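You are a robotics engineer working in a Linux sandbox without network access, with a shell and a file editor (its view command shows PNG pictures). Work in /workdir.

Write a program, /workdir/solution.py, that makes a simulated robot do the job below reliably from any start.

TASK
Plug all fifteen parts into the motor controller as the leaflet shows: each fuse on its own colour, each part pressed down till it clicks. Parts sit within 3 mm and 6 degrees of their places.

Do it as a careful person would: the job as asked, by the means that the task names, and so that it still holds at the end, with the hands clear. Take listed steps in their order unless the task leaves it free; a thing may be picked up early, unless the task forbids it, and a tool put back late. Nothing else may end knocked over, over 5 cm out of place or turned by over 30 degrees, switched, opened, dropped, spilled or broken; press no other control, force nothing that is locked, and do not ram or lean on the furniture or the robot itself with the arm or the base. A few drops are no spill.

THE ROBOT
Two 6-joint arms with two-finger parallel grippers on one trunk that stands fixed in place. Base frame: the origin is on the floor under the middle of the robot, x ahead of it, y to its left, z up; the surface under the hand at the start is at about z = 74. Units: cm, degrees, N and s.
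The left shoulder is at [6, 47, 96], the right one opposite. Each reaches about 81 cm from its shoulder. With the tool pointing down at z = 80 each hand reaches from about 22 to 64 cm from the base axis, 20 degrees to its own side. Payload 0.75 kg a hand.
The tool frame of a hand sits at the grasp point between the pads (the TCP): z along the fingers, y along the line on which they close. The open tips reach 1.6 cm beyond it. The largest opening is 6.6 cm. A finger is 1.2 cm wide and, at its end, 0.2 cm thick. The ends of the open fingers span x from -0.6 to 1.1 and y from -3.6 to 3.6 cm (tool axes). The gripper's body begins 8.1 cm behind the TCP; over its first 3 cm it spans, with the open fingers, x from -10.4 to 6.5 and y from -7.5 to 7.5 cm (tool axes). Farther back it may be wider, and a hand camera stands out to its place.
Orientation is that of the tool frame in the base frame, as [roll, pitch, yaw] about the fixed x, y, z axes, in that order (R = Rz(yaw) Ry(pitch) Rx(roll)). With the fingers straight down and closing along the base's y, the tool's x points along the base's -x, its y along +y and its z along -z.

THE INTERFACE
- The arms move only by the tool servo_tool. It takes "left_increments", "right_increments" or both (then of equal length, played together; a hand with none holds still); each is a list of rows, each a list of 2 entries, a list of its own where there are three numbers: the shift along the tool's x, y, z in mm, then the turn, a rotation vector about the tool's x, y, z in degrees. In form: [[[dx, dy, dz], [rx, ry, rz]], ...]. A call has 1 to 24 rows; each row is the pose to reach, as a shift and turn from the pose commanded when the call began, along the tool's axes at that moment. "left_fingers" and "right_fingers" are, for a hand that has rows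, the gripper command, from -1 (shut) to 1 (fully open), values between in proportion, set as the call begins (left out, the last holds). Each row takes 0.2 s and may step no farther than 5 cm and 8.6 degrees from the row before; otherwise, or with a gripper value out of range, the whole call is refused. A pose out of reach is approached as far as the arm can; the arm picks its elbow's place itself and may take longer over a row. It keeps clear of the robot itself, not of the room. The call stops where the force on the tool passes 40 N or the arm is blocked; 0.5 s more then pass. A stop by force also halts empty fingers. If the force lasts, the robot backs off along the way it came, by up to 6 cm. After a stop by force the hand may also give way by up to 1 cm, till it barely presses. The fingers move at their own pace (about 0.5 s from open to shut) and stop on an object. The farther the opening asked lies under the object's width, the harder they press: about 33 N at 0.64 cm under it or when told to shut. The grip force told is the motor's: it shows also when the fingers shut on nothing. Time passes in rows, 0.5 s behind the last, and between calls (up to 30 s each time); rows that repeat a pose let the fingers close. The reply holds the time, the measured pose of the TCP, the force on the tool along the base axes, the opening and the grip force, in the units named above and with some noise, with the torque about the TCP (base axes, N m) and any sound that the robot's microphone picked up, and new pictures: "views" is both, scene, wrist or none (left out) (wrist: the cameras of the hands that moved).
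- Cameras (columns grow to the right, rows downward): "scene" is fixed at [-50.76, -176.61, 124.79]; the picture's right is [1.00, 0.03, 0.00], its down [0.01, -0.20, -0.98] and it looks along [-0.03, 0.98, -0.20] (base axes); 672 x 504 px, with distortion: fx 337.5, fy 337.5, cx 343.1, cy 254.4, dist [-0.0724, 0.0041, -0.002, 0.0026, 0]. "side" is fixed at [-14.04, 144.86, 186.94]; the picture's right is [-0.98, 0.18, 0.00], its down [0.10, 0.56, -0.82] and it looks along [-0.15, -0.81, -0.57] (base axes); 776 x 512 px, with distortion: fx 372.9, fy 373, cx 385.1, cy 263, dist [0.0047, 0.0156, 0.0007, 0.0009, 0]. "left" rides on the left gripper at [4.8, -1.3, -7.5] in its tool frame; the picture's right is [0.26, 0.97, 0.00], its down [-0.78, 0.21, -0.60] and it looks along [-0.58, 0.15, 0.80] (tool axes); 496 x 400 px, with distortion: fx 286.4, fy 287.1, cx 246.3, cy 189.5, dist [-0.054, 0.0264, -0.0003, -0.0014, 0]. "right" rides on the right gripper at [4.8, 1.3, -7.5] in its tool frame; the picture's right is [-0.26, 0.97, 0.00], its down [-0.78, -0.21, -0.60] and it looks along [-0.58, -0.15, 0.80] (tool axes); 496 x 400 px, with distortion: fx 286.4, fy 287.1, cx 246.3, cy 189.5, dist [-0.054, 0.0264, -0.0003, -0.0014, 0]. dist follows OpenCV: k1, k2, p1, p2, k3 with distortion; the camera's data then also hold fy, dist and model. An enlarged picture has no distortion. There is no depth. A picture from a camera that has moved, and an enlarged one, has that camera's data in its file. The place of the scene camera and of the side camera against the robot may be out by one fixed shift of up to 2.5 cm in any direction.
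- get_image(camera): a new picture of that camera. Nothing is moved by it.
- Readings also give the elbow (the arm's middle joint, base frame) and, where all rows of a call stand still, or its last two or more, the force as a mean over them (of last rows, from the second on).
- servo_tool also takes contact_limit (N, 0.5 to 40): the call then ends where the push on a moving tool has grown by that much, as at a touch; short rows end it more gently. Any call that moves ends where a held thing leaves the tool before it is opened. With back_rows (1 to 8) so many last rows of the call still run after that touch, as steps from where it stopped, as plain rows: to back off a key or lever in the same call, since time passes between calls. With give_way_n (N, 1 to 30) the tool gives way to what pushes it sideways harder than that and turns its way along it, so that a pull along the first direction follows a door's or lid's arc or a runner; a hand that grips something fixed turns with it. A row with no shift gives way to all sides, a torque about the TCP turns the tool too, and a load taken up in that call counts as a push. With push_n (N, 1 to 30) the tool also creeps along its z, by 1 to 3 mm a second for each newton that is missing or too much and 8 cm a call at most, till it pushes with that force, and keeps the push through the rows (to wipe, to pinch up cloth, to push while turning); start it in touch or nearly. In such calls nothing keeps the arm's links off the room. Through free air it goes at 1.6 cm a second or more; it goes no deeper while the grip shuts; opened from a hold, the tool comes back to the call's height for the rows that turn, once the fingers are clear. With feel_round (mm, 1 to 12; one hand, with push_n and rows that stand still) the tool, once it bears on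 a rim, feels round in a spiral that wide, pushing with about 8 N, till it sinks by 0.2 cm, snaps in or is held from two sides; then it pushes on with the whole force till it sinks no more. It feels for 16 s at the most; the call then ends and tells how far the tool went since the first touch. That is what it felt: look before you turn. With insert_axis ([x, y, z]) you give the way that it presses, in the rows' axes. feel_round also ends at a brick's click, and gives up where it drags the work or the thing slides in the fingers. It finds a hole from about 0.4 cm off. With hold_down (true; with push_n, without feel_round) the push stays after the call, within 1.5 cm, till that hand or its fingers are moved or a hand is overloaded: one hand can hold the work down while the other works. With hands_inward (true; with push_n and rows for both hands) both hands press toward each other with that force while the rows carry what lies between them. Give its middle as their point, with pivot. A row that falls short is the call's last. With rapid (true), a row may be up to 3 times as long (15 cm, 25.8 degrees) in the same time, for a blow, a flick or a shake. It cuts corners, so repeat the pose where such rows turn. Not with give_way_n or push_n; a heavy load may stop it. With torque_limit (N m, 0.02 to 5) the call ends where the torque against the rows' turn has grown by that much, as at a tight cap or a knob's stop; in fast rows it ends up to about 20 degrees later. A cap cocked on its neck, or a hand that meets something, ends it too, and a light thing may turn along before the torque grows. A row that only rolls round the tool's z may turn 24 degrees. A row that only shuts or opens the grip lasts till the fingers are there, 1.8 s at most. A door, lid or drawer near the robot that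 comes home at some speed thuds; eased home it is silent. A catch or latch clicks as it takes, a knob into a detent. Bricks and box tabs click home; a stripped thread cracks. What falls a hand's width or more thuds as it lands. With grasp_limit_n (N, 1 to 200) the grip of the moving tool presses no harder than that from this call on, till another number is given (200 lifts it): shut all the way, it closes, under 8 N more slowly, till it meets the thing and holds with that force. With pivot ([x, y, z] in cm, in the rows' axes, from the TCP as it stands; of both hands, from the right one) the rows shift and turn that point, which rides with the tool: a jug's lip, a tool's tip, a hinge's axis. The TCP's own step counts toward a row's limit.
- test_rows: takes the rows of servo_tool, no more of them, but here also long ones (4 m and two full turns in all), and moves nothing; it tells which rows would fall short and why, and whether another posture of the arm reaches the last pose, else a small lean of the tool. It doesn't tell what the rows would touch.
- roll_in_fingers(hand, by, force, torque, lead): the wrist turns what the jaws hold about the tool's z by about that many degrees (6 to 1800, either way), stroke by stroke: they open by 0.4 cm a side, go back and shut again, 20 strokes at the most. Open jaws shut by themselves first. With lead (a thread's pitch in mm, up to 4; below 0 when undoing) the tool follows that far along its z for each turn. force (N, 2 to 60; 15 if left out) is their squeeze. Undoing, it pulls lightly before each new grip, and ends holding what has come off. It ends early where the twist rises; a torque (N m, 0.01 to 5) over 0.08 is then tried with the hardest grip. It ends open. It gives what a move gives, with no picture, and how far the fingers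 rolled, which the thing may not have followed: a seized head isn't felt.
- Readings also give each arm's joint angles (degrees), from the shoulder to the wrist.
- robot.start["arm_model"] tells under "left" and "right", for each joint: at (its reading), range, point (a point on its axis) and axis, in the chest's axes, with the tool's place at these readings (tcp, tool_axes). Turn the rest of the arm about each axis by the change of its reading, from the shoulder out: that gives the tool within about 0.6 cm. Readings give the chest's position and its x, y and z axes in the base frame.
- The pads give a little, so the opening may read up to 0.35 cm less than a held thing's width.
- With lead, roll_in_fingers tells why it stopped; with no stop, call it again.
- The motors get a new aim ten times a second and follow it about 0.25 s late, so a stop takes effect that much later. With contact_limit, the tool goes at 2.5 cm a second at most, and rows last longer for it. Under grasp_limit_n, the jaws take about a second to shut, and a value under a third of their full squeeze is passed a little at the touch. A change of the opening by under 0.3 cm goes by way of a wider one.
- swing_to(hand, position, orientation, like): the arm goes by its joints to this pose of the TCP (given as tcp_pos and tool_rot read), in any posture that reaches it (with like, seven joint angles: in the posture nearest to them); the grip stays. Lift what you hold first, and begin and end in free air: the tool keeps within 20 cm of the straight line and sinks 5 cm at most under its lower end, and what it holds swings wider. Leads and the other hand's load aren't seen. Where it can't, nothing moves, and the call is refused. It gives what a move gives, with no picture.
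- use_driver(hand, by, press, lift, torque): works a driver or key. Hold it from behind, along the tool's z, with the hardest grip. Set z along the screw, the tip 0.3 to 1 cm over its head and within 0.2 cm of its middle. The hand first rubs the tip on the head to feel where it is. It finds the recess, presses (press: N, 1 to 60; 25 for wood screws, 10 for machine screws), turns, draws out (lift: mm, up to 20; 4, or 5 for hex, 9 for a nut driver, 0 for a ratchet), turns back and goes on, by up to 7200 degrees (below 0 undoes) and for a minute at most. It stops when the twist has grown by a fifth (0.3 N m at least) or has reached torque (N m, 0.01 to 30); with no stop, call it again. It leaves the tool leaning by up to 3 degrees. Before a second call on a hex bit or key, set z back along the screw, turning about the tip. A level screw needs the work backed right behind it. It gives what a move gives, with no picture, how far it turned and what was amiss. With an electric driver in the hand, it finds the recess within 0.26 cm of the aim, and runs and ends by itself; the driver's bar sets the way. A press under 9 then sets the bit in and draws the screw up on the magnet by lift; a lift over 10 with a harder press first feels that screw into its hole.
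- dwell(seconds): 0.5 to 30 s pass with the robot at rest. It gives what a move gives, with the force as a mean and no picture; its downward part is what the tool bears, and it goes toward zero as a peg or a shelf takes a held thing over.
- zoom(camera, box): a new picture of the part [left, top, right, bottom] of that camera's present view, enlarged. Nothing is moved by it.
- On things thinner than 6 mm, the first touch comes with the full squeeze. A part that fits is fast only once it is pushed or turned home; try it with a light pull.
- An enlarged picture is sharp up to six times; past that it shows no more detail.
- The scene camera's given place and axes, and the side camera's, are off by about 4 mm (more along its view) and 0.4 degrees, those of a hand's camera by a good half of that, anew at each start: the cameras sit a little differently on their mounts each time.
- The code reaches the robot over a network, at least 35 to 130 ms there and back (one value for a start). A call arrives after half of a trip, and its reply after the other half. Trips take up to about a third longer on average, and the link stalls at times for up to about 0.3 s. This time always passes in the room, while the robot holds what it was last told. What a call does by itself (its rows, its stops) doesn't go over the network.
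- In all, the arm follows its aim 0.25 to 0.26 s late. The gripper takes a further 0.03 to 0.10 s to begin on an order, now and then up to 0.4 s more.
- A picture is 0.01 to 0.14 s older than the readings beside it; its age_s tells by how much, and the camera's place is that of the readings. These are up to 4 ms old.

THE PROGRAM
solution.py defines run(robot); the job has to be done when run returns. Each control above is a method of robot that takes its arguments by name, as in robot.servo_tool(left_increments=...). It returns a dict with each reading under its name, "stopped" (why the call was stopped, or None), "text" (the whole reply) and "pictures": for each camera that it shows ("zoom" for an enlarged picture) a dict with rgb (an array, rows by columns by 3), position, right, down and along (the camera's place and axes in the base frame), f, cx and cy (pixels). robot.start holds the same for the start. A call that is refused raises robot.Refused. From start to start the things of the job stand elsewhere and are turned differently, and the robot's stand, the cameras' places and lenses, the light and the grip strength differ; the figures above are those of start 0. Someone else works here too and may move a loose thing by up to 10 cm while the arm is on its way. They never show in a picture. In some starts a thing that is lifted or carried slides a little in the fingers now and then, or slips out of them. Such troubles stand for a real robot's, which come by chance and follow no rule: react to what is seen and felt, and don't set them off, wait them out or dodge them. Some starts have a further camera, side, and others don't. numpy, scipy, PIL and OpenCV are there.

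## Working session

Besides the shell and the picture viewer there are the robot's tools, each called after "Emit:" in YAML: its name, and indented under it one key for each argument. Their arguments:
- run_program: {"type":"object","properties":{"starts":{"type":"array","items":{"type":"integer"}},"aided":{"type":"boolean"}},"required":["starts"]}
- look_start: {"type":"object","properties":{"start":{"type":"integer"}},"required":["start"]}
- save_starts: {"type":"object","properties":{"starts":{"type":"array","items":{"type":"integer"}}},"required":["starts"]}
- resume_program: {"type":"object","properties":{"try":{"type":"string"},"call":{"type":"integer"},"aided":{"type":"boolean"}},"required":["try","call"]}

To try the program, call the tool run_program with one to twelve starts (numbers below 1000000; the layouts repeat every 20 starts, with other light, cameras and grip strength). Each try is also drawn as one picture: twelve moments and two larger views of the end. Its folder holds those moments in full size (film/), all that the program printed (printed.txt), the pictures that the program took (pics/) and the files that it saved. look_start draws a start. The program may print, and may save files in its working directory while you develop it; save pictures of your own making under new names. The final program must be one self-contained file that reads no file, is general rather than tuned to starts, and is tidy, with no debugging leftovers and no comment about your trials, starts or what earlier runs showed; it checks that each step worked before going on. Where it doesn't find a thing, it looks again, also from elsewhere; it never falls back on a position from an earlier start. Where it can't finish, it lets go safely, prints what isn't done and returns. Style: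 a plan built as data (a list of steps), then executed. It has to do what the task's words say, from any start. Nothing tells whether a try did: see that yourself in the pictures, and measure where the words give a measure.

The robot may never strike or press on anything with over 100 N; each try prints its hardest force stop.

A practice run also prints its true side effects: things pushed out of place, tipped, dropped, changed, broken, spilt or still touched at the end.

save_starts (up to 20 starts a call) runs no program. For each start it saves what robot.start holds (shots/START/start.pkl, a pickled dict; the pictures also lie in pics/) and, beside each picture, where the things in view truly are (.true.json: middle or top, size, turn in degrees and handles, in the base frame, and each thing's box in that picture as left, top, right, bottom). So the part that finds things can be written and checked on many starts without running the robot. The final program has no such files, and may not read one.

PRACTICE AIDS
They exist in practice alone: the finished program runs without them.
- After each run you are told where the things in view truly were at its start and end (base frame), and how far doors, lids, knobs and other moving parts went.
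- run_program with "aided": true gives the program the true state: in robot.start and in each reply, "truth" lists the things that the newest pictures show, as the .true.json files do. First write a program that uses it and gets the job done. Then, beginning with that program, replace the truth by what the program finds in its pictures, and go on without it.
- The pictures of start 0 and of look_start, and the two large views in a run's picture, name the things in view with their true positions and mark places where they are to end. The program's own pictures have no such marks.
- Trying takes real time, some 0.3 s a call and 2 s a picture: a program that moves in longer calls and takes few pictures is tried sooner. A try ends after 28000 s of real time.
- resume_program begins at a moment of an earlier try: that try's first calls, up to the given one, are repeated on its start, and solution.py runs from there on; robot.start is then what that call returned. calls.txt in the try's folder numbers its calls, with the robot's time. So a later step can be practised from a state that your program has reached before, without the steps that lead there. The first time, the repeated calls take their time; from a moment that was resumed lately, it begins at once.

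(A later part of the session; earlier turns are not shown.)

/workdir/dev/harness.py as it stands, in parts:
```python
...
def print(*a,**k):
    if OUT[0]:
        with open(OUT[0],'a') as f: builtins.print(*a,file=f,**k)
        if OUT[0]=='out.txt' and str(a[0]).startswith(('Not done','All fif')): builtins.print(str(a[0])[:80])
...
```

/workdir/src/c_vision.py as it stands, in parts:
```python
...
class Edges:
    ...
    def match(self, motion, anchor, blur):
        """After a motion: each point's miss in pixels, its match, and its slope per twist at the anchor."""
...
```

View /workdir/runs/038_start41/film.png

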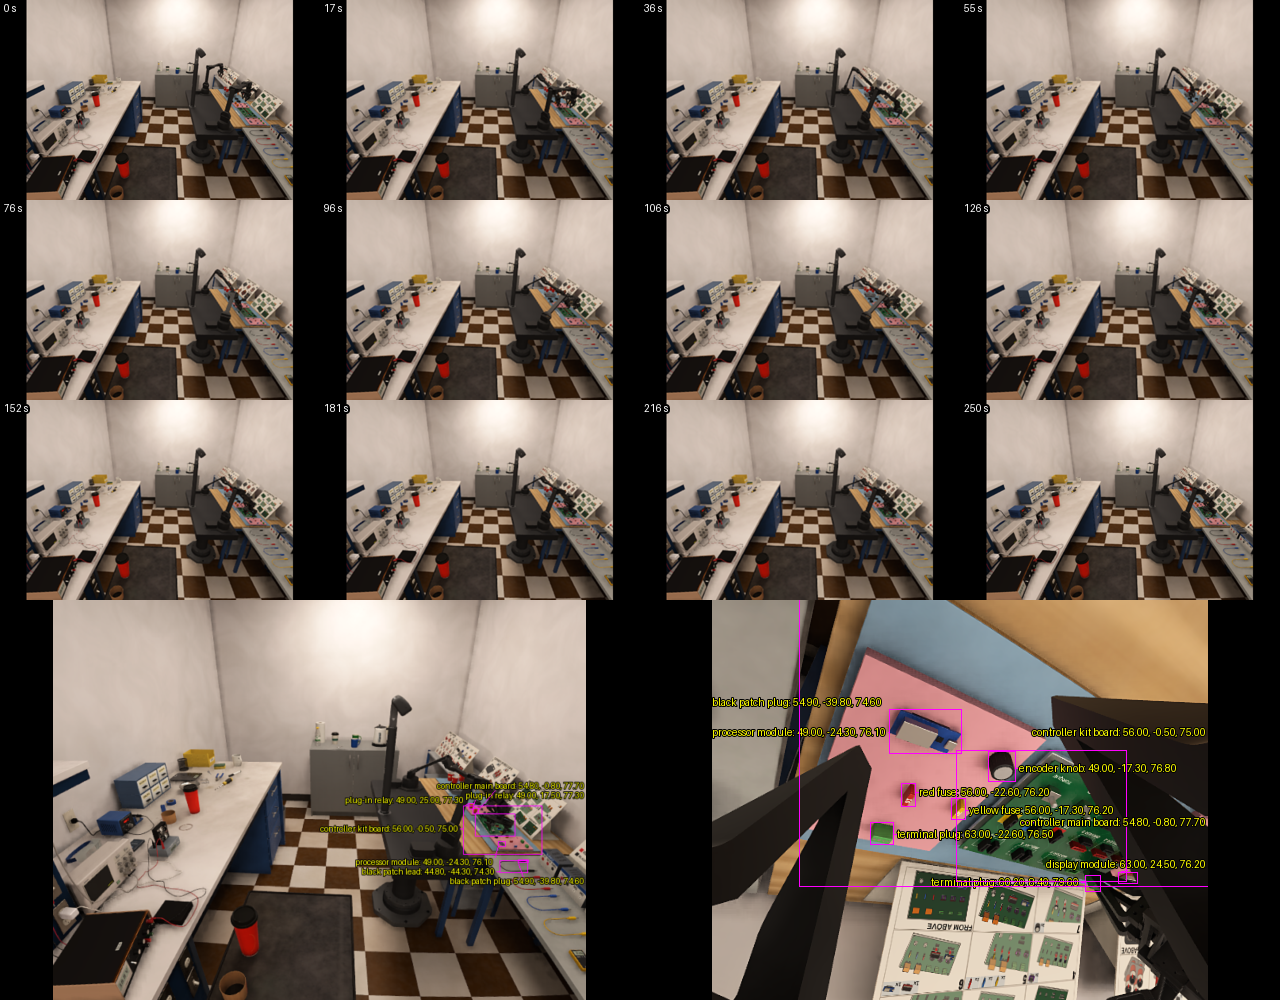

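```bash
cd /workdir && awk '/^555 ==/{p=1} /^639 ==/{p=0} p' runs/038_start43/out.txt | grep -v -E " reg | sight " | cut -c1-200; echo; awk '/^639 ==/{p=1} /^776 ==/{p=0} p' runs/038_start43/out.txt | grep -v -E " reg | sight " | cut -c1-200
```

```text
555 == 15 A t 647 r 0 25 [  1. -27.] -> seat [0. 0. 0.] c1
556   move l [-11.83  25.95   9.99] miss [ 0.17 -0.05 -0.01  0.01 -0.05 -0.11] F [11.4, -5.5, -4.1] op 6.58 0.0
557   move r [  0.8  -27.33   4.28] miss [-0.15  0.09  0.09 -0.16  0.17  0.28] F [3.3, 1.7, 4.6] op 2.1 0.0
559   move r [  1.09 -27.44   2.6 ] miss [ 0.05  0.05  0.13  0.29 -0.13 -0.02] F [-4.8, -1.8, 4.5] op 2.1 0.1
561   move r [  0.96 -27.63   1.79] miss [-0.08 -0.1   0.13 -0.02  0.3  -0.13] F [-11.8, -5.6, 2.9] op 2.1 0.1
562   press r 1.5 {'opening': 0, 'grasp_limit_n': 4} went [-0.03 -0.02 -0.03 -0.03  0.14  0.21] F [-2.0, -1.2, -0.7] op 0.49 3.2
563   press r 1.5 {'opening': 0, 'grasp_limit_n': 200} went [-0.02 -0.01  0.   -0.01  0.06 -0.11] F [-0.2, -0.5, -0.4] op 0.49 3.4
564   press r 1.5 {'opening': 0, 'grasp_limit_n': 200} went [-0.   -0.01  0.   -0.    0.   -0.01] F [-0.2, -0.3, -0.3] op 0.49 3.4
565   press r 1.5 {'opening': 0, 'grasp_limit_n': 200} went [0. 0. 0. 0. 0. 0.] F [-0.6, 0.0, -1.1] op 0.49 2.8
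566   move r [  1.18 -27.58   2.79] miss [ 0.26  0.09  0.53  0.25 -0.59 -0.02] F [0.9, -0.4, -7.3] op 0.49 2.7 held [  1.36 -27.55  -0.19   0.64  -0.37  -0.39]
567   move r [ 0.22 -6.92  5.03] miss [-0.01  0.08 -0.21 -0.18  0.49  0.35] F [-2.6, -1.3, 3.9] op 0.49 3.2 held [ 0.36 -6.93  2.05 -0.18  0.49  0.35]
568   move l [-4.15  6.46  9.06] miss [-0.06 -0.17  0.02  0.24  0.14  0.09] F [-15.0, 10.3, 1.2] op 6.58 0.0
571  > seen mm [0.8 0.  9.8] rot [ 1.7  2.2 -0.6] slip [ 0.1  0.3  1.8 -1.3  1.8  1.7]
572   move r [-0.19 -6.82  4.42] miss [-0.14  0.2  -0.13 -0.07  0.09  0.31] F [17.9, 18.5, -5.9] op 0.49 3.4 held [ 0.14 -6.89  1.28 -0.07  0.09  0.31]
574  > seen mm [-1.4  2.5  4.4] rot [-0.3  0.1 -0. ] slip [-0.1 -0.1 -0.2  0.5 -0.1  0.2]
575   move r [-0.21 -6.92  3.94] miss [-0.22  0.07  0.07 -0.25  0.15  0.06] F [-8.6, -8.0, 6.6] op 0.53 2.9 held [ 0.12 -6.98  0.83 -0.25  0.15  0.06]
575  entered False mm [-2.1  1.8 -0.3] rot [-0.3  0.1  0.1]
576   press r 0 {} went [ 0.01 -0.02  0.1  -0.11  0.02 -0.01] F [-9.1, -9.8, -1.6] op 0.49 3.3 held [ 0.13 -7.01  0.93 -0.37  0.17  0.04]
577   move r [ 0.2  -6.63  5.63] miss [ 0.4   0.31  1.09  0.58 -0.88  0.12] F [14.1, 15.1, -5.1] op 0.49 3.1 held [ 0.58 -6.67  2.52  0.22 -0.71  0.16]
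578   move r [-0.15 -7.03  4.58] miss [-0.09  0.    0.06  0.21  0.15 -0.23] F [2.2, 2.8, 3.9] op 0.49 2.9 held [ 0.18 -7.08  1.46  0.21  0.15 -0.23]
580  > seen mm [-2.7  0.4  5.9] rot [-1.3  0.4 -0.2] slip [ 0.2 -0.5 -0.2  1.1  0.3 -0.6]
581   move r [-0.04 -6.93  3.66] miss [-0.07  0.08 -0.2   0.03  0.07  0.17] F [8.4, 10.3, 3.0] op 0.53 3.3 held [ 0.28 -6.95  0.55  0.03  0.07  0.17]
582   slide r [0. 0. 0.] went [ 0.    0.04 -0.01  0.14 -0.11 -0.13] F [2.3, 2.6, 5.1] op 0.49 3.0
584  > seen mm [-0.8  1.  -1. ] rot [-2.   0.4  0.3] slip [-0.7 -0.7 -1.8  1.9  0.4 -1.3]
585   slide r [ 0.18 -0.04  0.  ] went [ 0.09  0.06 -0.04 -0.12  0.03  0.2 ] F [-14.3, -12.8, 4.9] op 0.53 2.7
587  > seen mm [-0.7  0.7 -1.1] rot [-4.   1.5  0.6] slip [ 0.3 -0.6 -0.3  1.7  1.1 -0.8]
588   slide r [ 0.16 -0.02  0.  ] went [ 0.22 -0.05 -0.08  0.04  0.09  0.07] F [-14.6, -13.8, 4.5] op 0.53 3.1
590  > seen mm [-0.6  0.4 -1.1] rot [-3.7  6.5  0.8] slip [ 1.2  0.2 -1.5 -0.4  4.9  0.3]
590  entered True mm [-0.6  0.4 -1.1] rot [-3.7  6.5  0.8]
591   press r 10 {} went [-0.12 -0.16 -0.19 -0.22  0.53  0.04] F [-12.3, -12.3, 3.0] op 0.49 3.0 held [ 0.18 -7.17  0.56 -3.88  7.06  0.82]
593  > seen mm [-0.8  0.6 -1.2] rot [1.2 5.2 0.2] slip [-2.   1.7 -1.3 -4.1 -1.9  2.8]
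594   press r 17 {} went [-0.28  0.07 -0.52 -0.2   0.47 -0.25] F [4.8, 5.0, 5.8] op 0.32 26.9 held [ 0.   -6.94  0.22  0.97  5.69 -0.04]
596  > seen mm [-1.1  0.  -1.4] rot [-0.3  0.3  3.1] slip [-4.7 -1.2 -3.1 -0.2 -5.4 -3.2]
597   press r 21 {} went [ 0.01  0.01 -0.02 -0.14 -0.04  0.03] F [4.1, 4.6, 10.8] op 0.32 27.1 held [ 0.33 -7.06  0.7  -0.39  0.27  3.12]
599  > seen mm [-0.8  0.7 -1.1] rot [-0.5 -0.3  2.7] slip [-0.   0.7 -0.4  0.3 -0.5  0.2]
600   press r 25 {} went [-0.    0.01  0.   -0.12  0.16 -0.19] F [-2.4, -3.5, 12.3] op 0.28 27.7 held [ 0.29 -6.99  0.75 -0.59 -0.09  2.5 ]
602  > seen mm [-0.7  0.7 -1.2] rot [-0.4 -0.2  2.4] slip [-0.  -0.   0.  -0.1 -0.   0.2]
603   press r 28 {} went [ 0.01  0.01 -0.02 -0.22 -0.04 -0.07] F [-0.7, -0.7, 15.4] op 0.28 27.6 held [ 0.31 -6.99  0.72 -0.63 -0.2   2.36]
605  > seen mm [-0.8  0.8 -1.2] rot [-0.7 -0.2  2.2] slip [ 0.1  0.  -0.   0.1  0.1  0.1]
606   press r 31 {} went [-0.01  0.01  0.   -0.24  0.02 -0.03] F [-7.8, -7.1, 17.4] op 0.28 27.2 held [ 0.28 -6.99  0.74 -0.94 -0.12  2.22]
608  > seen mm [-0.9  0.5 -1.4] rot [-1.   0.4  0. ] slip [ 0.1 -0.3  0.2  1.   0.6  1.9]
608  home False SILENT 31
609   press r 0 {} went [ 0.   -0.01  0.04  0.14 -0.09 -0.29] F [12.9, 13.8, 1.3] op 0.28 26.6 held [ 0.3  -7.03  0.76 -0.87  0.31 -0.28]
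610   move r [ 0.24 -6.74  4.35] miss [ 0.38  0.23  0.97  0.45 -0.67  0.02] F [13.0, 13.4, -6.2] op 0.32 26.7 held [ 0.71 -6.78  2.23 -0.41 -0.36 -0.26]
611   move r [-0.22 -7.03  3.56] miss [-0.05  0.04  0.02  0.14  0.05 -0.03] F [17.0, 17.8, -7.2] op 0.28 27.0 held [ 0.23 -7.05  1.43  0.14  0.05 -0.03]
613  > seen mm [-1.4  0.8  4.7] rot [3.4 0.6 1.6] slip [-0.   0.3  0.3 -3.9  0.4  0. ]
While trying to plug a blue fuse into 15 A: the blue fuse has turned in the fingers
614   press l -2 {'opening': 7.58} went [ 0.12 -0.11  0.55  0.   -0.14 -0.06] F [-13.1, 7.7, -3.1] op 6.58 0.1
615   move l [-3.82  6.11  9.78] miss [ 0.07 -0.04  0.23 -0.02 -0.03  0.03] F [-12.3, 8.9, -1.5] op 6.58 0.0
617   move r [-0.1  -6.89  4.8 ] miss [ 0.13  0.18  0.78  0.67 -0.46 -0.1 ] F [1.6, 1.6, -8.2] op 0.28 26.9 held [ 0.38 -6.86  2.65  4.08  0.11  1.51]
618   move r [-0.13 -6.94  7.27] miss [-0.03 -0.06  0.12  0.01 -0.06 -0.07] F [0.4, -0.8, -7.5] op 0.28 27.2 held [ 0.35 -6.92  5.12  4.09  0.04  1.44]
620   move r [-11.81 -25.95  10.49] miss [ 0.19  0.05  0.49 -0.02 -0.11 -0.27] F [10.7, 5.3, -2.4] op 0.28 26.8 held [-11.63 -25.78   8.3    0.94   7.28  45.06]
621   move l [-16.2   12.32  20.8 ] miss [ 0.42  0.04  0.06 -0.1   0.09  0.08] F [11.1, -10.8, 0.4] op 6.58 0.2
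622 board [-0.05 -0.11 -0.09 -0.04  0.58 -0.61]
623   move l [-11.62  26.37  10.34] miss [0.38 0.37 0.34 0.2  0.19 0.2 ] F [1.8, -0.7, 4.2] op 6.58 0.0
624   move r [-11.55  -0.17   0.7 ] miss [-0.11 -0.02 -0.05 -0.23  0.09  0.24] F [-2.4, -4.2, 4.1] op 0.28 26.7 held [-11.18   0.03  -1.45   2.99   2.35  30.77]
625   press r -2 {} went [ 0.02 -0.01  0.02  0.05  0.01 -0.11] F [1.7, 2.2, -2.4] op 0.28 27.1 held [-11.16   0.03  -1.43   3.04   2.34  30.66]
626   press r -2 {'grasp_limit_n': 1} went [-0.03 -0.01  0.01 -0.11  0.1  -0.  ] F [-2.0, -1.8, -2.3] op 0.38 3.4 held [-11.19   0.01  -1.42   2.96   2.47  30.65]
627   press r -2 {'opening': 1.98} went [ 0.13  0.04  0.1   0.19 -0.32 -0.11] F [1.9, 1.7, -5.4] op 1.99 0.0
628   move r [-11.38  -0.02   3.35] miss [0.05 0.13 0.02 0.03 0.03 0.03] F [-0.1, 0.8, -8.4] op 1.99 0.1
628 LAID DOWN
629   move r [-23.05  -5.23  17.44] miss [-0.3   0.04 -0.37  0.16 -0.18  0.18] F [2.5, 1.9, -5.8] op 6.58 0.0
631   move r [-16.   -12.46  11.69] miss [ 0.22 -0.02 -0.17 -0.05  0.14 -0.14] F [11.7, 10.6, -3.3] op 6.58 0.1
632  find blue fuse {'anyhow': True} 0.71 [ -11.07    0.08   -1.38    0.09   -0.61 -148.32]
633   move r [-11.94 -25.97  10.15] miss [ 0.06  0.03  0.15  0.14 -0.11 -0.08] F [9.5, 5.1, -3.1] op 6.58 0.0
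634   move l [-22.9    5.98  17.9 ] miss [-0.3   0.11 -0.29  0.1   0.07 -0.24] F [-8.3, 12.2, -1.5] op 6.58 0.1
637   move l [-15.46  12.9   12.18] miss [ 0.23  0.02 -0.05  0.08  0.09  0.07] F [12.6, -10.4, -2.2] op 6.58 0.0
639  find blue fuse {'anyhow': True} 0.52 [-11.02  -0.07  -1.56  -2.89   0.55  28.95]

639 == 15 A t 740 r 0 30 [-11.  -0.] -> seat [0. 0. 0.] c0
640   move l [-11.72  26.13  10.2 ] miss [ 0.28  0.13  0.2  -0.13 -0.02 -0.03] F [11.3, -5.4, -4.1] op 6.58 0.1
641   move r [-11.2   -0.01   3.75] miss [-0.03 -0.   -0.05 -0.06  0.12 -0.09] F [0.8, 3.1, 4.2] op 2.17 0.1
643   move r [-10.93   0.3    2.31] miss [ 0.11  0.17  0.21  0.13 -0.34  0.4 ] F [-4.9, -8.4, 4.5] op 2.13 0.0
645   move r [-11.06   0.15   1.19] miss [-0.03 -0.03 -0.1  -0.23  0.12 -0.14] F [0.1, 1.3, 3.3] op 2.13 0.1
646   press r 1.5 {'opening': 0, 'grasp_limit_n': 4} went [-0.05 -0.12 -0.15 -0.4   0.15  0.11] F [0.7, 0.9, 0.1] op 0.42 18.3
647   press r 1.5 {'opening': 0, 'grasp_limit_n': 200} went [-0.07 -0.06 -0.03 -0.28  0.16  0.06] F [-3.9, -6.3, 0.2] op 0.42 18.4
648   move r [-11.02   0.33   2.02] miss [ 0.16  0.37  0.5   0.5  -0.49  0.36] F [2.0, 2.8, -7.6] op 0.42 18.4 held [-10.64   0.42  -0.56  -2.38  -0.17  29.03]
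649   move r [-0.2  -7.01  4.97] miss [-0.2  -0.02  0.13 -0.23  0.16 -0.15] F [1.1, 1.2, 4.4] op 0.42 18.2 held [ 0.19 -7.03  2.39 -0.23  0.16 -0.15]
650   move l [-4.32  6.49  8.69] miss [-0.23 -0.14 -0.35 -0.11 -0.01 -0.12] F [-14.1, 9.9, 1.2] op 6.58 0.0
653  > seen mm [-4.5  2.3 15.8] rot [ 0.8  0.3 -5.2] slip [ 1.6 -0.6 -2.3  1.5  0.5  5.1]
654   move r [ 0.05 -6.97  3.98] miss [-0.06  0.02  0.13  0.09 -0.01 -0.16] F [2.6, 2.5, 4.4] op 0.42 17.8 held [ 0.22 -7.06  1.53  0.09 -0.01 -0.16]
656  > seen mm [-2.   0.7  6.4] rot [-0.6  0.7  0.3] slip [ 0.5  0.  -0.   0.4  0.7 -0.6]
657   move r [ 0.09 -6.95  3.2 ] miss [-0.11  0.02 -0.03 -0.15  0.4  -0.33] F [-3.7, -2.4, 5.9] op 0.42 19.0 held [ 0.23 -7.02  0.73 -0.15  0.4  -0.33]
658   slide r [0. 0. 0.] went [ 0.01  0.01 -0.01  0.03 -0.07 -0.  ] F [-10.0, -11.2, 6.8] op 0.42 18.7
660  > seen mm [-1.4  0.8 -0.6] rot [-1.1  0.4 -0.4] slip [-0.3 -0.3 -0.4  1.   0.2 -0.5]
661   slide r [0.21 0.03 0.  ] went [ 0.12  0.02 -0.05 -0.14  0.24 -0.06] F [-15.4, -13.7, 6.0] op 0.42 18.3
663  > seen mm [-0.7  0.5 -1. ] rot [-1.9  0.9  0.7] slip [ 0.1  0.2 -0.3 -0.   0.3 -1.3]
663  entered True mm [-0.7  0.5 -1. ] rot [-1.9  0.9  0.7]
664   press r 10 {} went [ 0.07  0.02 -0.05 -0.21  0.12 -0.2 ] F [8.1, 8.0, 5.7] op 0.42 18.8 held [ 0.38 -6.99  0.71 -2.15  0.99  0.5 ]
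666  > seen mm [-0.8  0.3 -1.3] rot [-3.1  1.8 -1. ] slip [ 0.3 -0.2 -0.3  1.5  0.9  0.8]
667   press r 17 {} went [-0.02 -0.04 -0.27 -0.26  0.31 -0.44] F [-8.7, -10.2, 5.8] op 0.42 18.3 held [ 0.29 -7.08  0.46 -3.39  2.16 -1.4 ]
669  > seen mm [-0.8  0.4 -3.8] rot [-3.4  2.  -1.5] slip [-0.   0.4 -0.1  0.1 -0.1  0.1]
670   press r 21 {} went [ 0.01  0.01 -0.02 -0.18  0.16 -0.25] F [-6.2, -5.5, 9.9] op 0.42 18.7 held [ 0.32 -7.01  0.47 -3.54  2.21 -1.73]
672  > seen mm [-1.   0.3 -4.3] rot [-1.3  3.8 -3.5] slip [ 0.4 -0.2  0.3 -1.1  1.4  2.7]
673   press r 25 {} went [-0.01  0.   -0.01  0.16 -0.14 -0.14] F [3.4, 3.2, 11.3] op 0.42 18.1 held [ 0.3  -7.03  0.42 -1.14  3.65 -3.68]
675  > seen mm [-0.9  0.4 -4.3] rot [-0.9  3.5 -3.8] slip [-0.   0.1 -0.  -0.2 -0.1  0.2]
676   press r 28 {} went [ 0.   -0.    0.   -0.11 -0.09 -0.09] F [2.2, 1.2, 16.4] op 0.42 19.0 held [ 0.31 -7.03  0.43 -1.02  3.45 -3.9 ]
678  > seen mm [-0.9  0.3 -4.3] rot [-1.   3.4 -4. ] slip [-0.  -0.1  0.   0.  -0.1 -0. ]
679   press r 31 {} went [-0.01 -0.   -0.01 -0.03 -0.03 -0.14] F [-6.3, -6.7, 16.7] op 0.42 18.7 held [ 0.3  -7.03  0.42 -1.04  3.4  -4.1 ]
681  > seen mm [-1.1  0.1 -4.3] rot [-2.   3.4 -4.9] slip [ 0.  -0.2 -0.   1.2  0.1  0.2]
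681  home False SILENT 31
682   press r 1 {} went [-0.03 -0.03  0.04 -0.16  0.38 -0.32] F [-15.0, -15.4, -0.1] op 0.42 18.7 held [ 0.26 -7.1   0.47 -2.19  3.74 -5.25]
683   press r 1 {'grasp_limit_n': 1} went [-0.03 -0.04  0.08 -0.05  0.28 -0.38] F [-9.6, -10.8, -1.4] op 0.49 2.8 held [ 0.21 -7.14  0.55 -2.24  4.02 -5.62]
684   press r 1 {'opening': 2.09} went [ 0.02  0.    0.09 -0.23 -0.12  0.13] F [-10.0, -10.0, -0.1] op 2.1 0.1
685   move r [ 0.35 -6.91  5.59] miss [ 0.12  0.08  0.03 -0.25  0.21 -0.08] F [0.5, 1.1, -8.5] op 2.1 0.2
687  released [-0.7  0.2  4.3  0.3  0.7 -0.7]
688   move l [-11.64  25.57  10.07] miss [ 0.36 -0.43  0.07 -0.01 -0.1   0.1 ] F [12.0, -6.1, -4.1] op 6.58 0.1
689   move r [ 0.19 -7.    5.81] miss [-0.01 -0.01 -0.05 -0.19  0.06 -0.28] F [2.0, 2.5, 4.1] op 2.1 0.0
691   move r [ 0.19 -6.96  4.09] miss [ 0.02  0.03 -0.08 -0.25  0.01  0.15] F [3.2, 2.3, 4.1] op 2.1 0.1
693   move r [ 0.16 -6.88  3.43] miss [ 0.01  0.11  0.05 -0.18  0.12  0.05] F [-13.1, -12.6, 3.1] op 2.1 0.0
694   press r 1.5 {'opening': 0, 'grasp_limit_n': 4} went [-0.02 -0.04  0.   -0.07  0.07 -0.16] F [-4.6, -5.3, -0.5] op 0.45 22.2
695   press r 1.5 {'opening': 0, 'grasp_limit_n': 200} went [-0.    0.01  0.01 -0.04 -0.01  0.1 ] F [-5.2, -4.5, 0.0] op 0.42 21.5
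696   move l [-3.9   6.68  8.22] miss [ 0.19  0.05 -0.02  0.18  0.02  0.  ] F [-14.5, 9.8, 1.7] op 6.58 0.1
699  > seen mm [-0.4  0.6 -3.7] rot [-0.8  0.5 -1.5] slip [-0.4 -0.6 -0.1  1.  -0.3 -0.2]
700   press r 10 {} went [-0.   -0.01 -0.01 -0.07  0.08  0.19] F [-4.3, -4.2, 2.2] op 0.42 21.7 held [ 0.33 -6.99  0.48 -0.85  0.62 -1.32]
702  > seen mm [-0.5  0.4 -3.7] rot [-1.2  0.3 -1.5] slip [-0.1 -0.1  0.1  0.4 -0.3 -0.1]
703   press r 17 {} went [ 0.02 -0.01 -0.22 -0.33  0.12  0.18] F [2.7, 3.1, 6.3] op 0.42 22.1 held [ 0.35 -7.02  0.27 -1.58  0.46 -1.33]
705  > seen mm [-0.5  0.4 -5.6] rot [-1.4  0.6 -1.3] slip [ 0.   0.1 -0.  -0.2  0.1  0.1]
   # 706 servo_tool t 821.8 | heard: snap
706   press r 21 {} went [ 0.01  0.02 -0.22 -0.45  0.24  0.1 ] F [6.6, 6.0, 11.3] op 0.42 21.4 held [ 0.33 -7.    0.08 -1.86  0.8  -1.2 ]
707   press r 24 {} went [-0.02 -0.    0.   -0.3  -0.06  0.16] F [6.5, 8.2, 7.4] op 0.42 22.0 held [ 0.31 -7.02  0.08 -2.16  0.74 -1.05]
709  > seen mm [-0.6  0.4 -7.6] rot [-0.9  0.6 -1.5] slip [-0.1  0.4 -0.  -0.9 -0.1  1. ]
709  home True  24
710   press r 1 {} went [ 0.   -0.01  0.02 -0.04 -0.01  0.09] F [1.8, 2.2, -0.2] op 0.42 21.5 held [ 0.32 -7.02  0.12 -0.96  0.58 -1.41]
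711   press r 1 {'grasp_limit_n': 1} went [-0.01  0.    0.   -0.11  0.02  0.18] F [-4.5, -4.9, 0.2] op 0.49 2.8 held [ 0.31 -7.02  0.12 -1.06  0.59 -1.24]
712   press r 1 {'opening': 2.09} went [ 0.01  0.   -0.   -0.04 -0.01  0.09] F [1.9, 1.7, -0.3] op 2.1 0.1
713   move r [ 0.21 -6.9   5.44] miss [ 0.04  0.03 -0.08 -0.07  0.21 -0.12] F [1.9, 1.3, -7.4] op 2.1 0.0
715  released [-0.8  0.2  0.5  0.5  0.6 -0.5]
715 == 20 A t 830 r 0 25 [  1. -17.] -> seat [0. 0. 0.] c0
716   move l [-11.45  26.11  10.17] miss [ 0.55  0.11  0.17 -0.07 -0.17 -0.11] F [10.4, -5.5, -4.1] op 6.58 0.1
717   move r [  0.99 -17.05   4.26] miss [ 0.03 -0.22  0.07 -0.06 -0.25  0.03] F [2.7, 2.2, 4.4] op 2.1 0.0
719   move r [  1.02 -16.94   2.51] miss [-0.02  0.    0.02  0.04  0.14 -0.12] F [-11.7, -7.3, 3.8] op 2.1 0.1
721   move r [  1.03 -16.88   1.65] miss [-0.    0.03 -0.02 -0.14  0.2   0.29] F [-11.1, -7.6, 4.6] op 2.1 0.1
722   press r 1.5 {'opening': 0, 'grasp_limit_n': 4} went [-0.02 -0.01 -0.01 -0.01  0.15  0.01] F [2.6, 2.1, 0.5] op 0.49 3.5
723   press r 1.5 {'opening': 0, 'grasp_limit_n': 200} went [-0.03  0.03 -0.01  0.09  0.   -0.13] F [4.1, 3.3, 0.7] op 0.49 3.7
724   press r 1.5 {'opening': 0, 'grasp_limit_n': 200} went [ 0.   -0.01  0.   -0.01  0.01 -0.01] F [4.8, 3.6, -0.1] op 0.49 4.0
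725   press r 1.5 {'opening': 0, 'grasp_limit_n': 200} went [0. 0. 0. 0. 0. 0.] F [-0.3, 0.4, 0.7] op 0.49 3.9
726   move r [  1.12 -16.81   2.3 ] miss [ 0.15  0.06  0.18  0.13 -0.16  0.09] F [9.3, 6.9, -9.7] op 0.49 4.1 held [  1.21 -16.8   -0.53   0.32   0.02  -0.2 ]
727   move r [  1.45 -16.61   3.45] miss [ 0.33  0.2   0.85  0.48 -0.68 -0.13] F [4.5, 3.3, -7.7] op 0.49 3.9 held [  1.58 -16.57   0.62   0.8   -0.66  -0.33]
728   move r [  0.37 -10.23   5.11] miss [ 0.06  0.17  0.01 -0.02  0.05  0.18] F [1.1, 1.6, 4.3] op 0.49 3.7 held [  0.45 -10.23   2.27  -0.02   0.05   0.18]
729   move l [-4.34  2.98  9.07] miss [-0.26 -0.25  0.03  0.06  0.12  0.03] F [-16.1, 11.7, 0.0] op 6.58 0.1
732  > seen mm [ 0.3 -0.5 11.7] rot [-2.4  1.5 -0.2] slip [ 0.4 -1.2  0.2  2.4  1.3 -0.6]
733   move r [  0.3  -10.49   4.14] miss [ 0.15 -0.   -0.14 -0.29  0.04 -0.02] F [16.4, 15.5, -6.5] op 0.49 3.2 held [  0.43 -10.5    1.27  -0.29   0.04  -0.02]
735  > seen mm [-0.7 -0.7  4.5] rot [-0.4 -0.  -0.3] slip [ 0.1  0.1 -0.3  0.2 -0.1  0.3]
736   move r [  0.28 -10.51   3.64] miss [ 0.04 -0.07  0.03 -0.17  0.13  0.17] F [-3.9, -2.7, 6.0] op 0.49 4.4 held [  0.38 -10.51   0.79  -0.17   0.13   0.17]
737   slide r [0. 0. 0.] went [ 0.01  0.01 -0.03  0.03 -0.02  0.02] F [-10.5, -8.6, 6.8] op 0.49 3.6
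739  > seen mm [-0.  -0.1 -0.9] rot [0.9 0.1 0.4] slip [-0.2  0.8  0.2 -0.9 -0.1  0.3]
739  entered True mm [-0.  -0.1 -0.9] rot [0.9 0.1 0.4]
740   press r 10 {} went [-0.08 -0.13 -0.1  -0.23  0.37 -0.41] F [-4.6, -4.3, 4.4] op 0.49 4.0 held [  0.31 -10.56   0.67   0.67   0.49  -0.05]
742  > seen mm [ 0.   0.  -1.5] rot [ 5.5 -1.5  0.5] slip [-0.9  1.5 -0.2 -4.6 -2.1  1.6]
743   press r 17 {} went [-0.42  0.08 -0.71 -0.45  0.73  0.15] F [-6.1, -5.5, 1.6] op 0.32 27.3 held [ -0.06 -10.34  -0.     5.05  -0.78   0.66]
745  > seen mm [  5.8  -4.5 -19.3] rot [  9.1 -34.4   8.2] slip [ -6.   -1.4  14.9  -6.7 -33.5  -4.7]
745  home False SILENT 17
746   press r 0 {} went [ 0.    0.01  0.02 -0.06 -0.04 -0.04] F [2.9, 2.0, -2.2] op 0.35 27.0 held [  1.13 -10.43  -1.05   9.07 -34.42   8.17]
747   move r [ -0.3  -10.54   3.02] miss [-0.11 -0.02 -0.34 -0.21  0.43 -0.14] F [8.9, 8.7, -13.9] op 0.35 26.5 held [  0.99 -10.47  -0.89   8.85 -33.99   8.05]
748   move r [ -0.36 -10.55   3.08] miss [-0.06 -0.01 -0.24 -0.04  0.18 -0.07] F [3.0, 2.9, -14.3] op 0.32 26.8 held [  0.92 -10.49  -0.84   8.8  -33.81   7.98]
749   move r [  0.14 -10.15   4.58] miss [ 0.49  0.4   1.41  0.87 -0.98 -0.06] F [-4.0, -2.9, -6.0] op 0.32 27.7 held [  1.48 -10.03   0.7    9.57 -34.86   7.75]
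750   move r [ 0.39 -9.9   6.1 ] miss [ 0.25  0.25  1.02  0.76 -0.87  0.17] F [4.4, 4.1, -7.1] op 0.32 27.2 held [  1.79  -9.72   2.24  10.31 -35.77   7.76]
While trying to plug a yellow fuse into 20 A: the right hand cannot reach there
751   press l -2 {'opening': 7.58} went [ 0.1  -0.07  0.23 -0.12 -0.14  0.19] F [5.4, -3.3, -1.4] op 6.58 0.1
752   move l [-4.05  2.85  9.34] miss [-0.01  0.05  0.    0.18  0.03  0.09] F [-7.8, 7.1, -3.7] op 6.58 0.0
754   move r [ 0.68 -9.67  7.63] miss [ 0.24  0.19  0.88  0.4  -0.56  0.1 ] F [5.8, 4.9, -6.3] op 0.28 26.4 held [  2.13  -9.46   3.79  10.81 -36.51   7.76]
755   move r [ 0.77 -9.63  9.37] miss [ 0.08  0.04  0.09 -0.11  0.1  -0.19] F [2.3, 1.6, -7.5] op 0.28 26.8 held [  2.21  -9.43   5.52  10.64 -36.42   7.6 ]
757   move r [-11.66 -26.07  10.16] miss [ 0.34 -0.07  0.16 -0.15 -0.27  0.09] F [10.6, 4.8, -2.6] op 0.28 26.6 held [-10.93 -25.4    6.17  18.94 -25.33  51.52]
758   move l [-16.4   12.32  20.61] miss [ 0.22  0.04 -0.13 -0.17  0.1  -0.33] F [11.1, -11.2, 0.1] op 6.58 0.1
759 board [-0.11 -0.14 -0.09  0.02  0.56 -1.1 ]
760   move l [-12.03  26.33  10.04] miss [-0.03  0.33  0.04 -0.04  0.07 -0.2 ] F [2.5, -0.1, 5.0] op 6.58 0.0
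761   move r [-11.6   -0.24   2.81] miss [ 0.   -0.18 -0.08 -0.32  0.31 -0.1 ] F [-2.0, -1.8, 4.8] op 0.28 27.4 held [-10.46   0.38  -1.09  16.23 -31.58  36.79]
762   press r -2 {} went [-0.01 -0.09  0.03 -0.34  0.12 -0.05] F [-2.8, -4.9, -4.4] op 0.28 27.1 held [-10.47   0.26  -1.07  15.94 -31.36  36.81]
763   press r -2 {'grasp_limit_n': 1} went [-0.02  0.07  0.05  0.21  0.08 -0.08] F [2.7, 3.7, -3.9] op 0.38 2.9 held [-10.5    0.35  -1.02  16.14 -31.36  36.66]
764   press r -2 {'opening': 1.98} went [ 0.01  0.09  0.09  0.12  0.11 -0.01] F [1.9, 4.5, -2.8] op 1.99 0.0
765   move r [-11.6   -0.09   5.51] miss [ 0.03  0.08  0.03 -0.01  0.01 -0.01] F [2.0, 2.4, -8.5] op 1.99 0.1
765 LAID DOWN
766   move r [-22.71  -5.37  17.47] miss [-0.01  0.05 -0.33 -0.    0.2   0.08] F [0.4, 0.8, -6.2] op 6.58 0.0
768   move r [-16.08 -12.68  11.74] miss [ 0.12 -0.07 -0.12 -0.25  0.03 -0.14] F [10.8, 10.4, -2.3] op 6.58 0.1
769  find yellow fuse {'anyhow': True} 0.42 [-10.57   0.2   -0.59 -22.47  83.33  25.34]
770   move r [-11.85 -25.89  10.  ] miss [ 0.15  0.11 -0.    0.21  0.19 -0.16] F [11.0, 5.6, -4.3] op 6.58 0.1
771   move l [-21.32   6.07  17.46] miss [-0.26 -0.27 -0.23  0.06  0.14 -0.43] F [-8.7, 12.5, -1.5] op 6.58 0.1
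774   move l [-14.4   13.82  11.89] miss [-0.03  0.26  0.15  0.02  0.07 -0.05] F [12.5, -10.9, -3.8] op 6.58 0.0
776  find yellow fuse {'anyhow': True} 0.36 [  -8.08    1.49   -0.46  113.73   26.03 -111.02]
```

```bash
cd /workdir && cat > /tmp/g.py <<'E'
import glob,re
for f in sorted(glob.glob('/workdir/runs/03[2-8]_*/out.txt')):
    name=''; seq=[]; out=[]
    for l in open(f):
        m=re.match(r'(\d+) == (.*) t \d+ (\w) (\S+) (\S+)',l)
        if m: name=m[2]
        m=re.match(r"(\d+)   press (\w) 1.5 .*limit_n': (\d+).* op (\S+) (\S+)",l)
        if m: seq.append('%s:%s/%s'%(m[3],m[4],m[5]))
        elif seq:
            if name.endswith(' A') or len(seq)>2: out.append(name+' '+' '.join(seq))
            seq=[]
    print(f[14:-8],' | '.join(out))
E
python3 /tmp/g.py
```

```text
032_start21 10 A 4:0.94/0.0 200:0.48/6.1
032_start22 10 A 4:0.41/32.7 200:0.41/33.2 | 15 A 4:0.41/26.1 200:0.41/26.2 | 20 A 4:0.41/32.8 200:0.41/32.5
032_start23 10 A 4:0.4/27.7 200:0.4/27.2 | 15 A 4:0.43/12.6 200:0.4/30.1 | 20 A 4:0.43/25.8 200:0.4/30.2
032_start24 10 A 4:0.4/28.1 200:0.4/27.8 | 15 A 4:0.43/25.4 200:0.43/24.3 | 20 A 4:0.43/25.5 200:0.43/25.5
033_start21 10 A 4:0.41/25.8 200:0.41/25.6 | 15 A 4:0.42/10.5 200:0.41/30.5
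034_start25 
034_start26 
034_start27 
034_start28 
035_start25 RELAY 1 4:2.7/0.1 4:2.67/4.4 200:2.58/29.7 | MOTOR 2 4:2.11/0.3 4:2.07/4.6 200:1.99/29.8 | 15 A 4:0.41/30.3 200:0.41/30.9 | TORQUE 4:1.97/0.5 4:1.94/3.8 200:1.85/32.1 | SPEED 4:1.96/0.9 4:1.94/3.7 200:1.85/32.4 | MOTOR 1 4:2.11/0.9 4:2.07/3.8 200:1.99/30.6 | PROCESSOR 4:5.0/0.1 4:4.85/4.8 200:4.78/29.7 | MOTOR 3 4:2.19/0.0 4:2.07/6.0 200:1.99/30.9 | 20 A 4:1.97/0.1 4:1.85/6.1 200:1.8/29.8 | 10 A 4:0.44/13.1 200:0.41/33.5 | RELAY 2 4:2.7/0.1 4:2.67/3.7 200:2.58/30.1
035_start26 DRIVER 3 4:1.5/0.0 4:1.15/7.6 200:1.1/23.2 | 10 A 4:0.47/4.7 200:0.42/23.4 | MOTOR 2 4:2.4/0.1 4:2.06/5.0 200:2.0/21.6 | TORQUE 4:2.1/0.1 4:1.97/4.3 200:1.9/22.8 | MOTOR 3 4:2.3/0.1 4:2.06/3.8 200:2.02/21.4 | PROCESSOR 4:5.1/0.0 4:4.86/4.8 200:4.79/21.9 | 15 A 4:0.44/17.1 200:0.43/17.2 | MOTOR 1 4:2.11/0.0 4:2.06/4.6 200:2.0/21.9 | DISPLAY 4:4.67/0.0 4:4.56/4.4 200:4.49/22.0 | 20 A 4:0.44/17.1 200:0.43/16.0 | RELAY 2 4:2.71/0.2 4:2.66/4.5 200:2.6/21.2
035_start27 20 A 4:0.42/23.0 200:0.42/23.0 | 15 A 4:0.45/19.2 200:0.4/32.0 | DRIVER 1 4:1.2/1.0 4:1.12/10.5 200:1.07/32.1 | PROCESSOR 4:5.1/0.1 4:4.88/3.1 200:4.78/30.6 | 10 A 4:0.45/29.5 200:0.4/28.8 | SPEED 4:2.02/0.0 4:1.98/3.6 200:1.9/31.3
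035_start28 RELAY 2 4:2.71/0.3 4:2.66/5.6 200:2.59/20.8 | 20 A 4:0.43/17.3 200:0.43/17.1 | 10 A 4:0.46/9.4 200:0.42/22.0 | PROCESSOR 4:5.08/0.0 4:4.86/4.4 200:4.79/20.6 | 15 A 4:0.46/8.7 200:0.42/21.2
036_start25 RELAY 2 4:2.86/0.6 4:2.67/3.7 200:2.58/30.4 | DRIVER 2 4:1.19/0.5 4:1.12/11.6 200:1.09/33.2 | 20 A 4:0.41/28.2 200:0.41/28.1 | 20 A 4:1.87/6.0 200:1.8/31.0 | SPEED 4:1.96/0.6 4:1.94/3.7 200:1.85/32.5
036_start26 MOTOR 1 4:2.4/0.0 4:2.06/5.1 200:2.0/21.6 | MOTOR 1 4:2.17/0.1 4:2.06/4.3 200:2.0/22.1 | RELAY 2 4:2.74/0.1 4:2.66/5.5 200:2.62/21.7 | DRIVER 1 4:1.2/0.7 4:1.15/8.1 200:1.1/22.5 | 20 A 4:0.47/17.2 200:0.44/16.6
036_start27 MOTOR 1 4:2.2/0.0 4:2.08/3.7 200:2.0/29.4 | RELAY 1 4:2.7/0.2 4:2.67/4.0 200:2.6/29.4 | RELAY 1 4:2.8/0.1 4:2.67/4.1 200:2.6/29.7 | RELAY 1 4:2.7/0.5 4:2.67/4.1 200:2.6/29.6 | 20 A 4:0.4/30.2 200:0.4/30.1 | 20 A 4:0.45/21.9 200:0.42/21.2 | 20 A 4:0.42/26.7 200:0.4/26.0 | PROCESSOR 4:4.92/0.0 4:4.85/4.6 200:4.78/30.9 | TORQUE 4:2.05/0.1 4:1.93/5.5 200:1.85/32.0
036_start28 MOTOR 3 4:2.11/0.1 4:2.06/5.7 200:1.99/21.1 | RELAY 1 4:2.75/0.0 4:2.66/5.8 200:2.59/21.3 | RELAY 1 4:2.71/0.5 4:2.66/5.8 200:2.59/21.1 | 20 A 4:0.43/20.4 200:0.43/20.6 | PROCESSOR 4:4.99/0.0 4:4.88/3.4 200:4.8/21.0 | PROCESSOR 4:5.03/0.7 4:4.86/4.8 200:4.8/20.9 | TORQUE 4:2.1/0.0 4:1.93/3.0 200:1.88/21.9
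037_start29 MOTOR 1 4:2.13/0.4 4:2.07/3.5 200:1.98/30.1 | MOTOR 1 4:2.11/0.0 4:2.07/4.0 200:1.98/30.6 | MOTOR 2 4:2.18/0.1 4:2.07/5.7 200:1.98/31.9 | RELAY 1 4:2.71/0.8 4:2.66/4.3 200:2.6/30.7 | 10 A 4:0.42/30.7 200:0.42/29.8 | 15 A 4:0.44/21.2 200:0.42/28.0 | 20 A 4:0.44/15.5 200:0.42/32.8 | PROCESSOR 4:4.91/0.4 4:4.86/4.1 200:4.8/30.1 | TORQUE 4:2.07/0.1 4:1.94/5.8 200:1.87/32.7
037_start30 MOTOR 1 4:2.11/0.8 4:2.07/3.7 200:1.99/30.3 | RELAY 1 4:2.72/1.0 4:2.68/4.2 200:2.58/30.2 | 10 A 4:0.4/28.3 200:0.42/28.7 | 15 A 4:0.42/25.3 200:0.42/25.3 | 20 A 4:0.44/13.7 200:0.4/33.0 | TORQUE 4:2.11/0.1 4:1.96/5.0 200:1.86/29.0
037_start31 MOTOR 1 4:2.15/0.2 4:2.05/5.8 200:1.98/25.7 | MOTOR 2 4:2.24/0.1 4:2.08/3.4 200:1.98/24.6 | RELAY 2 4:2.71/0.4 4:2.67/3.3 200:2.57/25.1 | 10 A 4:0.46/18.1 200:0.43/18.7 | 15 A 4:0.43/22.4 200:0.43/22.1 | 20 A 4:0.43/22.0 200:0.43/22.1 | PROCESSOR 4:5.15/0.0 4:4.85/5.8 200:4.79/26.1
037_start32 MOTOR 1 4:2.31/0.4 4:2.06/4.8 200:2.01/19.9 | MOTOR 2 4:2.26/1.0 4:2.07/4.0 200:2.01/19.5 | RELAY 1 4:2.79/0.3 4:2.67/3.4 200:2.6/20.9 | 10 A 4:0.44/7.1 200:0.42/20.7 | 15 A 4:0.42/17.3 200:0.42/17.3 | 20 A 4:0.44/16.9 200:0.42/16.4 | PROCESSOR 4:4.96/0.0 4:4.86/4.5 200:4.79/19.8 | TORQUE 4:2.04/0.0 4:1.97/4.9 200:1.9/20.0
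037_start33 MOTOR 1 4:2.3/0.0 4:2.06/3.9 200:1.98/30.3 | MOTOR 1 4:2.12/0.5 4:2.06/4.0 200:1.98/30.0 | MOTOR 2 4:2.18/0.1 4:2.06/3.6 200:1.98/30.1 | MOTOR 3 4:2.38/0.0 4:2.08/3.9 200:1.98/30.1 | MOTOR 3 4:2.4/0.9 4:2.36/4.3 200:2.26/30.3 | DRIVER 3 4:1.2/0.7 4:1.12/11.0 200:1.08/29.4 | 10 A 4:0.42/23.4 200:0.42/24.0 | 15 A 4:0.42/27.4 200:0.4/27.2 | 20 A 4:0.42/27.5 200:0.42/27.4 | 20 A 4:0.44/14.3 200:0.4/32.6 | 20 A 4:0.42/26.4 200:0.42/33.1 | 20 A 4:0.42/27.5 200:0.42/27.3 | 20 A 4:0.46/10.6 200:0.46/11.2 200:0.46/11.2 200:0.46/10.7 | 20 A 4:0.42/28.9 200:0.42/33.2 | 20 A 4:0.4/27.0 200:0.4/33.2 | PROCESSOR 4:5.1/0.0 4:4.84/5.5 200:4.76/32.4 | PROCESSOR 4:4.9/0.8 4:4.88/4.1 200:4.78/29.6 | SPEED 4:2.0/0.1 4:1.98/4.3 200:1.9/30.5
037_start34 MOTOR 3 4:2.58/0.0 4:2.38/3.2 200:2.28/25.9 | RELAY 2 4:2.7/0.7 4:2.67/3.5 200:2.58/25.8 | DRIVER 3 4:1.21/0.9 4:1.14/9.0 200:1.09/27.3 | 10 A 4:0.42/16.3 200:0.41/27.7 | 15 A 4:0.42/23.4 200:0.42/23.5 | 20 A 4:0.42/21.6 200:0.42/22.1 | PROCESSOR 4:4.9/0.0 4:4.86/3.7 200:4.79/25.4 | DISPLAY 4:4.61/0.7 4:4.57/2.8 200:4.49/25.4 | TORQUE 4:2.12/0.0 4:1.84/3.2 200:1.77/28.1
037_start35 MOTOR 1 4:2.11/0.4 4:2.07/4.1 200:1.99/30.3 | RELAY 1 4:2.69/0.6 4:2.65/3.7 200:2.57/30.4 | RELAY 1 4:2.77/0.0 4:2.65/4.2 200:2.57/30.5 | RELAY 2 4:3.0/0.0 4:2.65/3.9 200:2.57/30.5 | 10 A 4:0.43/30.8 200:0.43/30.3 | 15 A 4:0.47/28.3 200:0.43/27.6 | 20 A 4:0.43/26.5 200:0.43/27.2 | 20 A 4:0.43/27.2 200:0.43/27.2 | PROCESSOR 4:4.88/1.0 4:4.88/3.9 200:4.8/30.2
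037_start36 MOTOR 1 4:2.21/0.0 4:2.07/5.4 200:2.0/22.0 | MOTOR 1 4:2.21/0.1 4:2.07/5.2 200:2.0/21.2 | MOTOR 2 4:2.09/0.0 4:2.07/4.7 200:2.0/21.4 | RELAY 1 4:2.74/0.5 4:2.69/5.2 200:2.62/21.9 | DRIVER 1 4:1.59/0.0 4:1.17/4.4 200:1.1/22.8 | 10 A 4:0.44/21.3 200:0.41/20.6 | 15 A 4:0.46/9.8 200:0.41/22.9 | 20 A 4:0.46/9.9 200:0.41/22.7 | 20 A 4:0.44/18.6 200:0.44/18.2 | PROCESSOR 4:4.95/0.0 4:4.85/4.8 200:4.78/22.3 | PROCESSOR 4:4.99/0.1 4:4.85/4.2 200:4.81/21.4
038_start37 MOTOR 1 4:2.42/0.1 4:2.37/4.5 200:2.28/30.3 | RELAY 2 4:2.69/0.4 4:2.67/3.9 200:2.6/29.7 | 10 A 4:0.41/30.7 200:0.41/30.0 | 15 A 4:0.41/27.7 200:0.41/27.1 | 20 A 4:0.46/14.3 200:0.39/33.2 | PROCESSOR 4:5.06/0.0 4:4.85/5.4 200:4.76/32.5 | SPEED 4:2.0/1.0 4:1.98/4.3 200:1.91/31.4
038_start38 MOTOR 1 4:2.32/0.1 4:2.06/4.9 200:1.98/31.7 | MOTOR 2 4:2.14/0.0 4:2.06/4.4 200:1.98/30.2 | RELAY 1 4:2.68/0.8 4:2.68/4.3 200:2.58/29.9 | RELAY 2 4:2.74/0.0 4:2.68/3.6 200:2.58/30.4 | 10 A 4:0.42/31.9 200:0.4/33.0 | 15 A 4:0.42/27.8 200:0.4/27.6 | 20 A 4:0.44/29.1 200:0.4/27.6 | PROCESSOR 4:4.98/0.1 4:4.84/5.2 200:4.76/32.2
038_start39 MOTOR 1 4:2.15/1.0 4:2.08/4.2 200:2.01/29.9 | RELAY 1 4:2.84/0.0 4:2.67/4.2 200:2.57/29.5 | RELAY 2 4:2.81/0.1 4:2.67/2.3 200:2.57/31.8 | RELAY 2 4:2.71/0.9 4:2.67/3.9 200:2.57/30.0 | DRIVER 1 4:1.29/0.1 4:1.16/4.0 200:1.09/32.0 | 10 A 4:0.43/29.2 200:0.4/28.4 | 15 A 4:0.43/26.5 200:0.43/26.1 | 20 A 4:0.4/27.2 200:0.4/26.8 | PROCESSOR 4:5.02/0.5 4:4.85/4.7 200:4.79/31.6 | SPEED 4:2.01/0.2 4:1.91/6.8 200:1.85/33.0
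038_start40 MOTOR 1 4:2.11/0.7 4:2.08/3.9 200:1.98/30.2 | MOTOR 1 4:2.21/0.0 4:2.08/4.5 200:1.98/30.3 | RELAY 2 4:2.69/0.3 4:2.66/3.8 200:2.59/30.4 | 10 A 4:0.42/28.7 200:0.42/28.8 | 15 A 4:0.42/27.4 200:0.42/27.2 | 20 A 4:0.42/28.1 200:0.42/27.6 | PROCESSOR 4:4.9/0.0 4:4.86/4.4 200:4.77/30.2 | SPEED 4:1.98/0.0 4:1.95/3.9 200:1.86/32.6
038_start41 MOTOR 1 4:2.3/0.0 4:1.2/2.9 200:0.0/16.6
038_start42 MOTOR 1 4:2.14/0.8 4:2.08/4.0 200:1.98/30.0 | DRIVER 1 4:1.27/0.1 4:1.18/4.5 200:1.08/32.6 | 10 A 4:0.43/16.1 200:0.4/32.9 | 15 A 4:0.43/25.7 200:0.4/25.5 | 20 A 4:0.43/27.8 200:0.4/27.5 | PROCESSOR 4:4.99/0.1 4:4.84/5.4 200:4.77/30.8
038_start43 MOTOR 1 4:2.1/0.1 4:2.06/2.9 200:1.99/24.9 | MOTOR 1 4:2.42/0.1 4:2.06/3.3 200:1.99/24.9 | MOTOR 2 4:2.1/0.1 4:2.06/3.6 200:1.99/25.1 | MOTOR 3 4:2.42/0.2 4:2.38/3.0 200:2.27/24.0 | RELAY 1 4:2.73/0.4 4:2.66/5.7 200:2.59/25.7 | DRIVER 3 4:1.19/0.6 4:1.15/9.2 200:1.08/27.1 | 10 A 4:0.45/3.7 200:0.42/27.2 | 15 A 4:0.49/3.2 200:0.49/3.4 200:0.49/3.4 200:0.49/2.8 | 15 A 4:0.42/18.3 200:0.42/18.4 | 15 A 4:0.45/22.2 200:0.42/21.5 | 20 A 4:0.49/3.5 200:0.49/3.7 200:0.49/4.0 200:0.49/3.9 | 20 A 4:0.42/26.9 200:0.42/27.1 | 20 A 4:0.42/20.1 200:0.42/19.5
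038_start44 MOTOR 1 4:2.1/0.1 4:2.08/4.1 200:2.0/30.6 | MOTOR 2 4:2.17/0.2 4:2.05/6.9 200:1.98/32.5 | MOTOR 2 4:2.1/0.0 4:2.08/4.0 200:2.0/30.4 | RELAY 2 4:2.73/0.1 4:2.67/3.9 200:2.6/29.9 | RELAY 2 4:2.7/0.1 4:2.67/4.2 200:2.6/29.7 | 10 A 4:0.4/29.9 200:0.4/30.4 | 15 A 4:0.42/27.7 200:0.42/28.2 | 20 A 4:0.4/27.8 200:0.4/27.6
```

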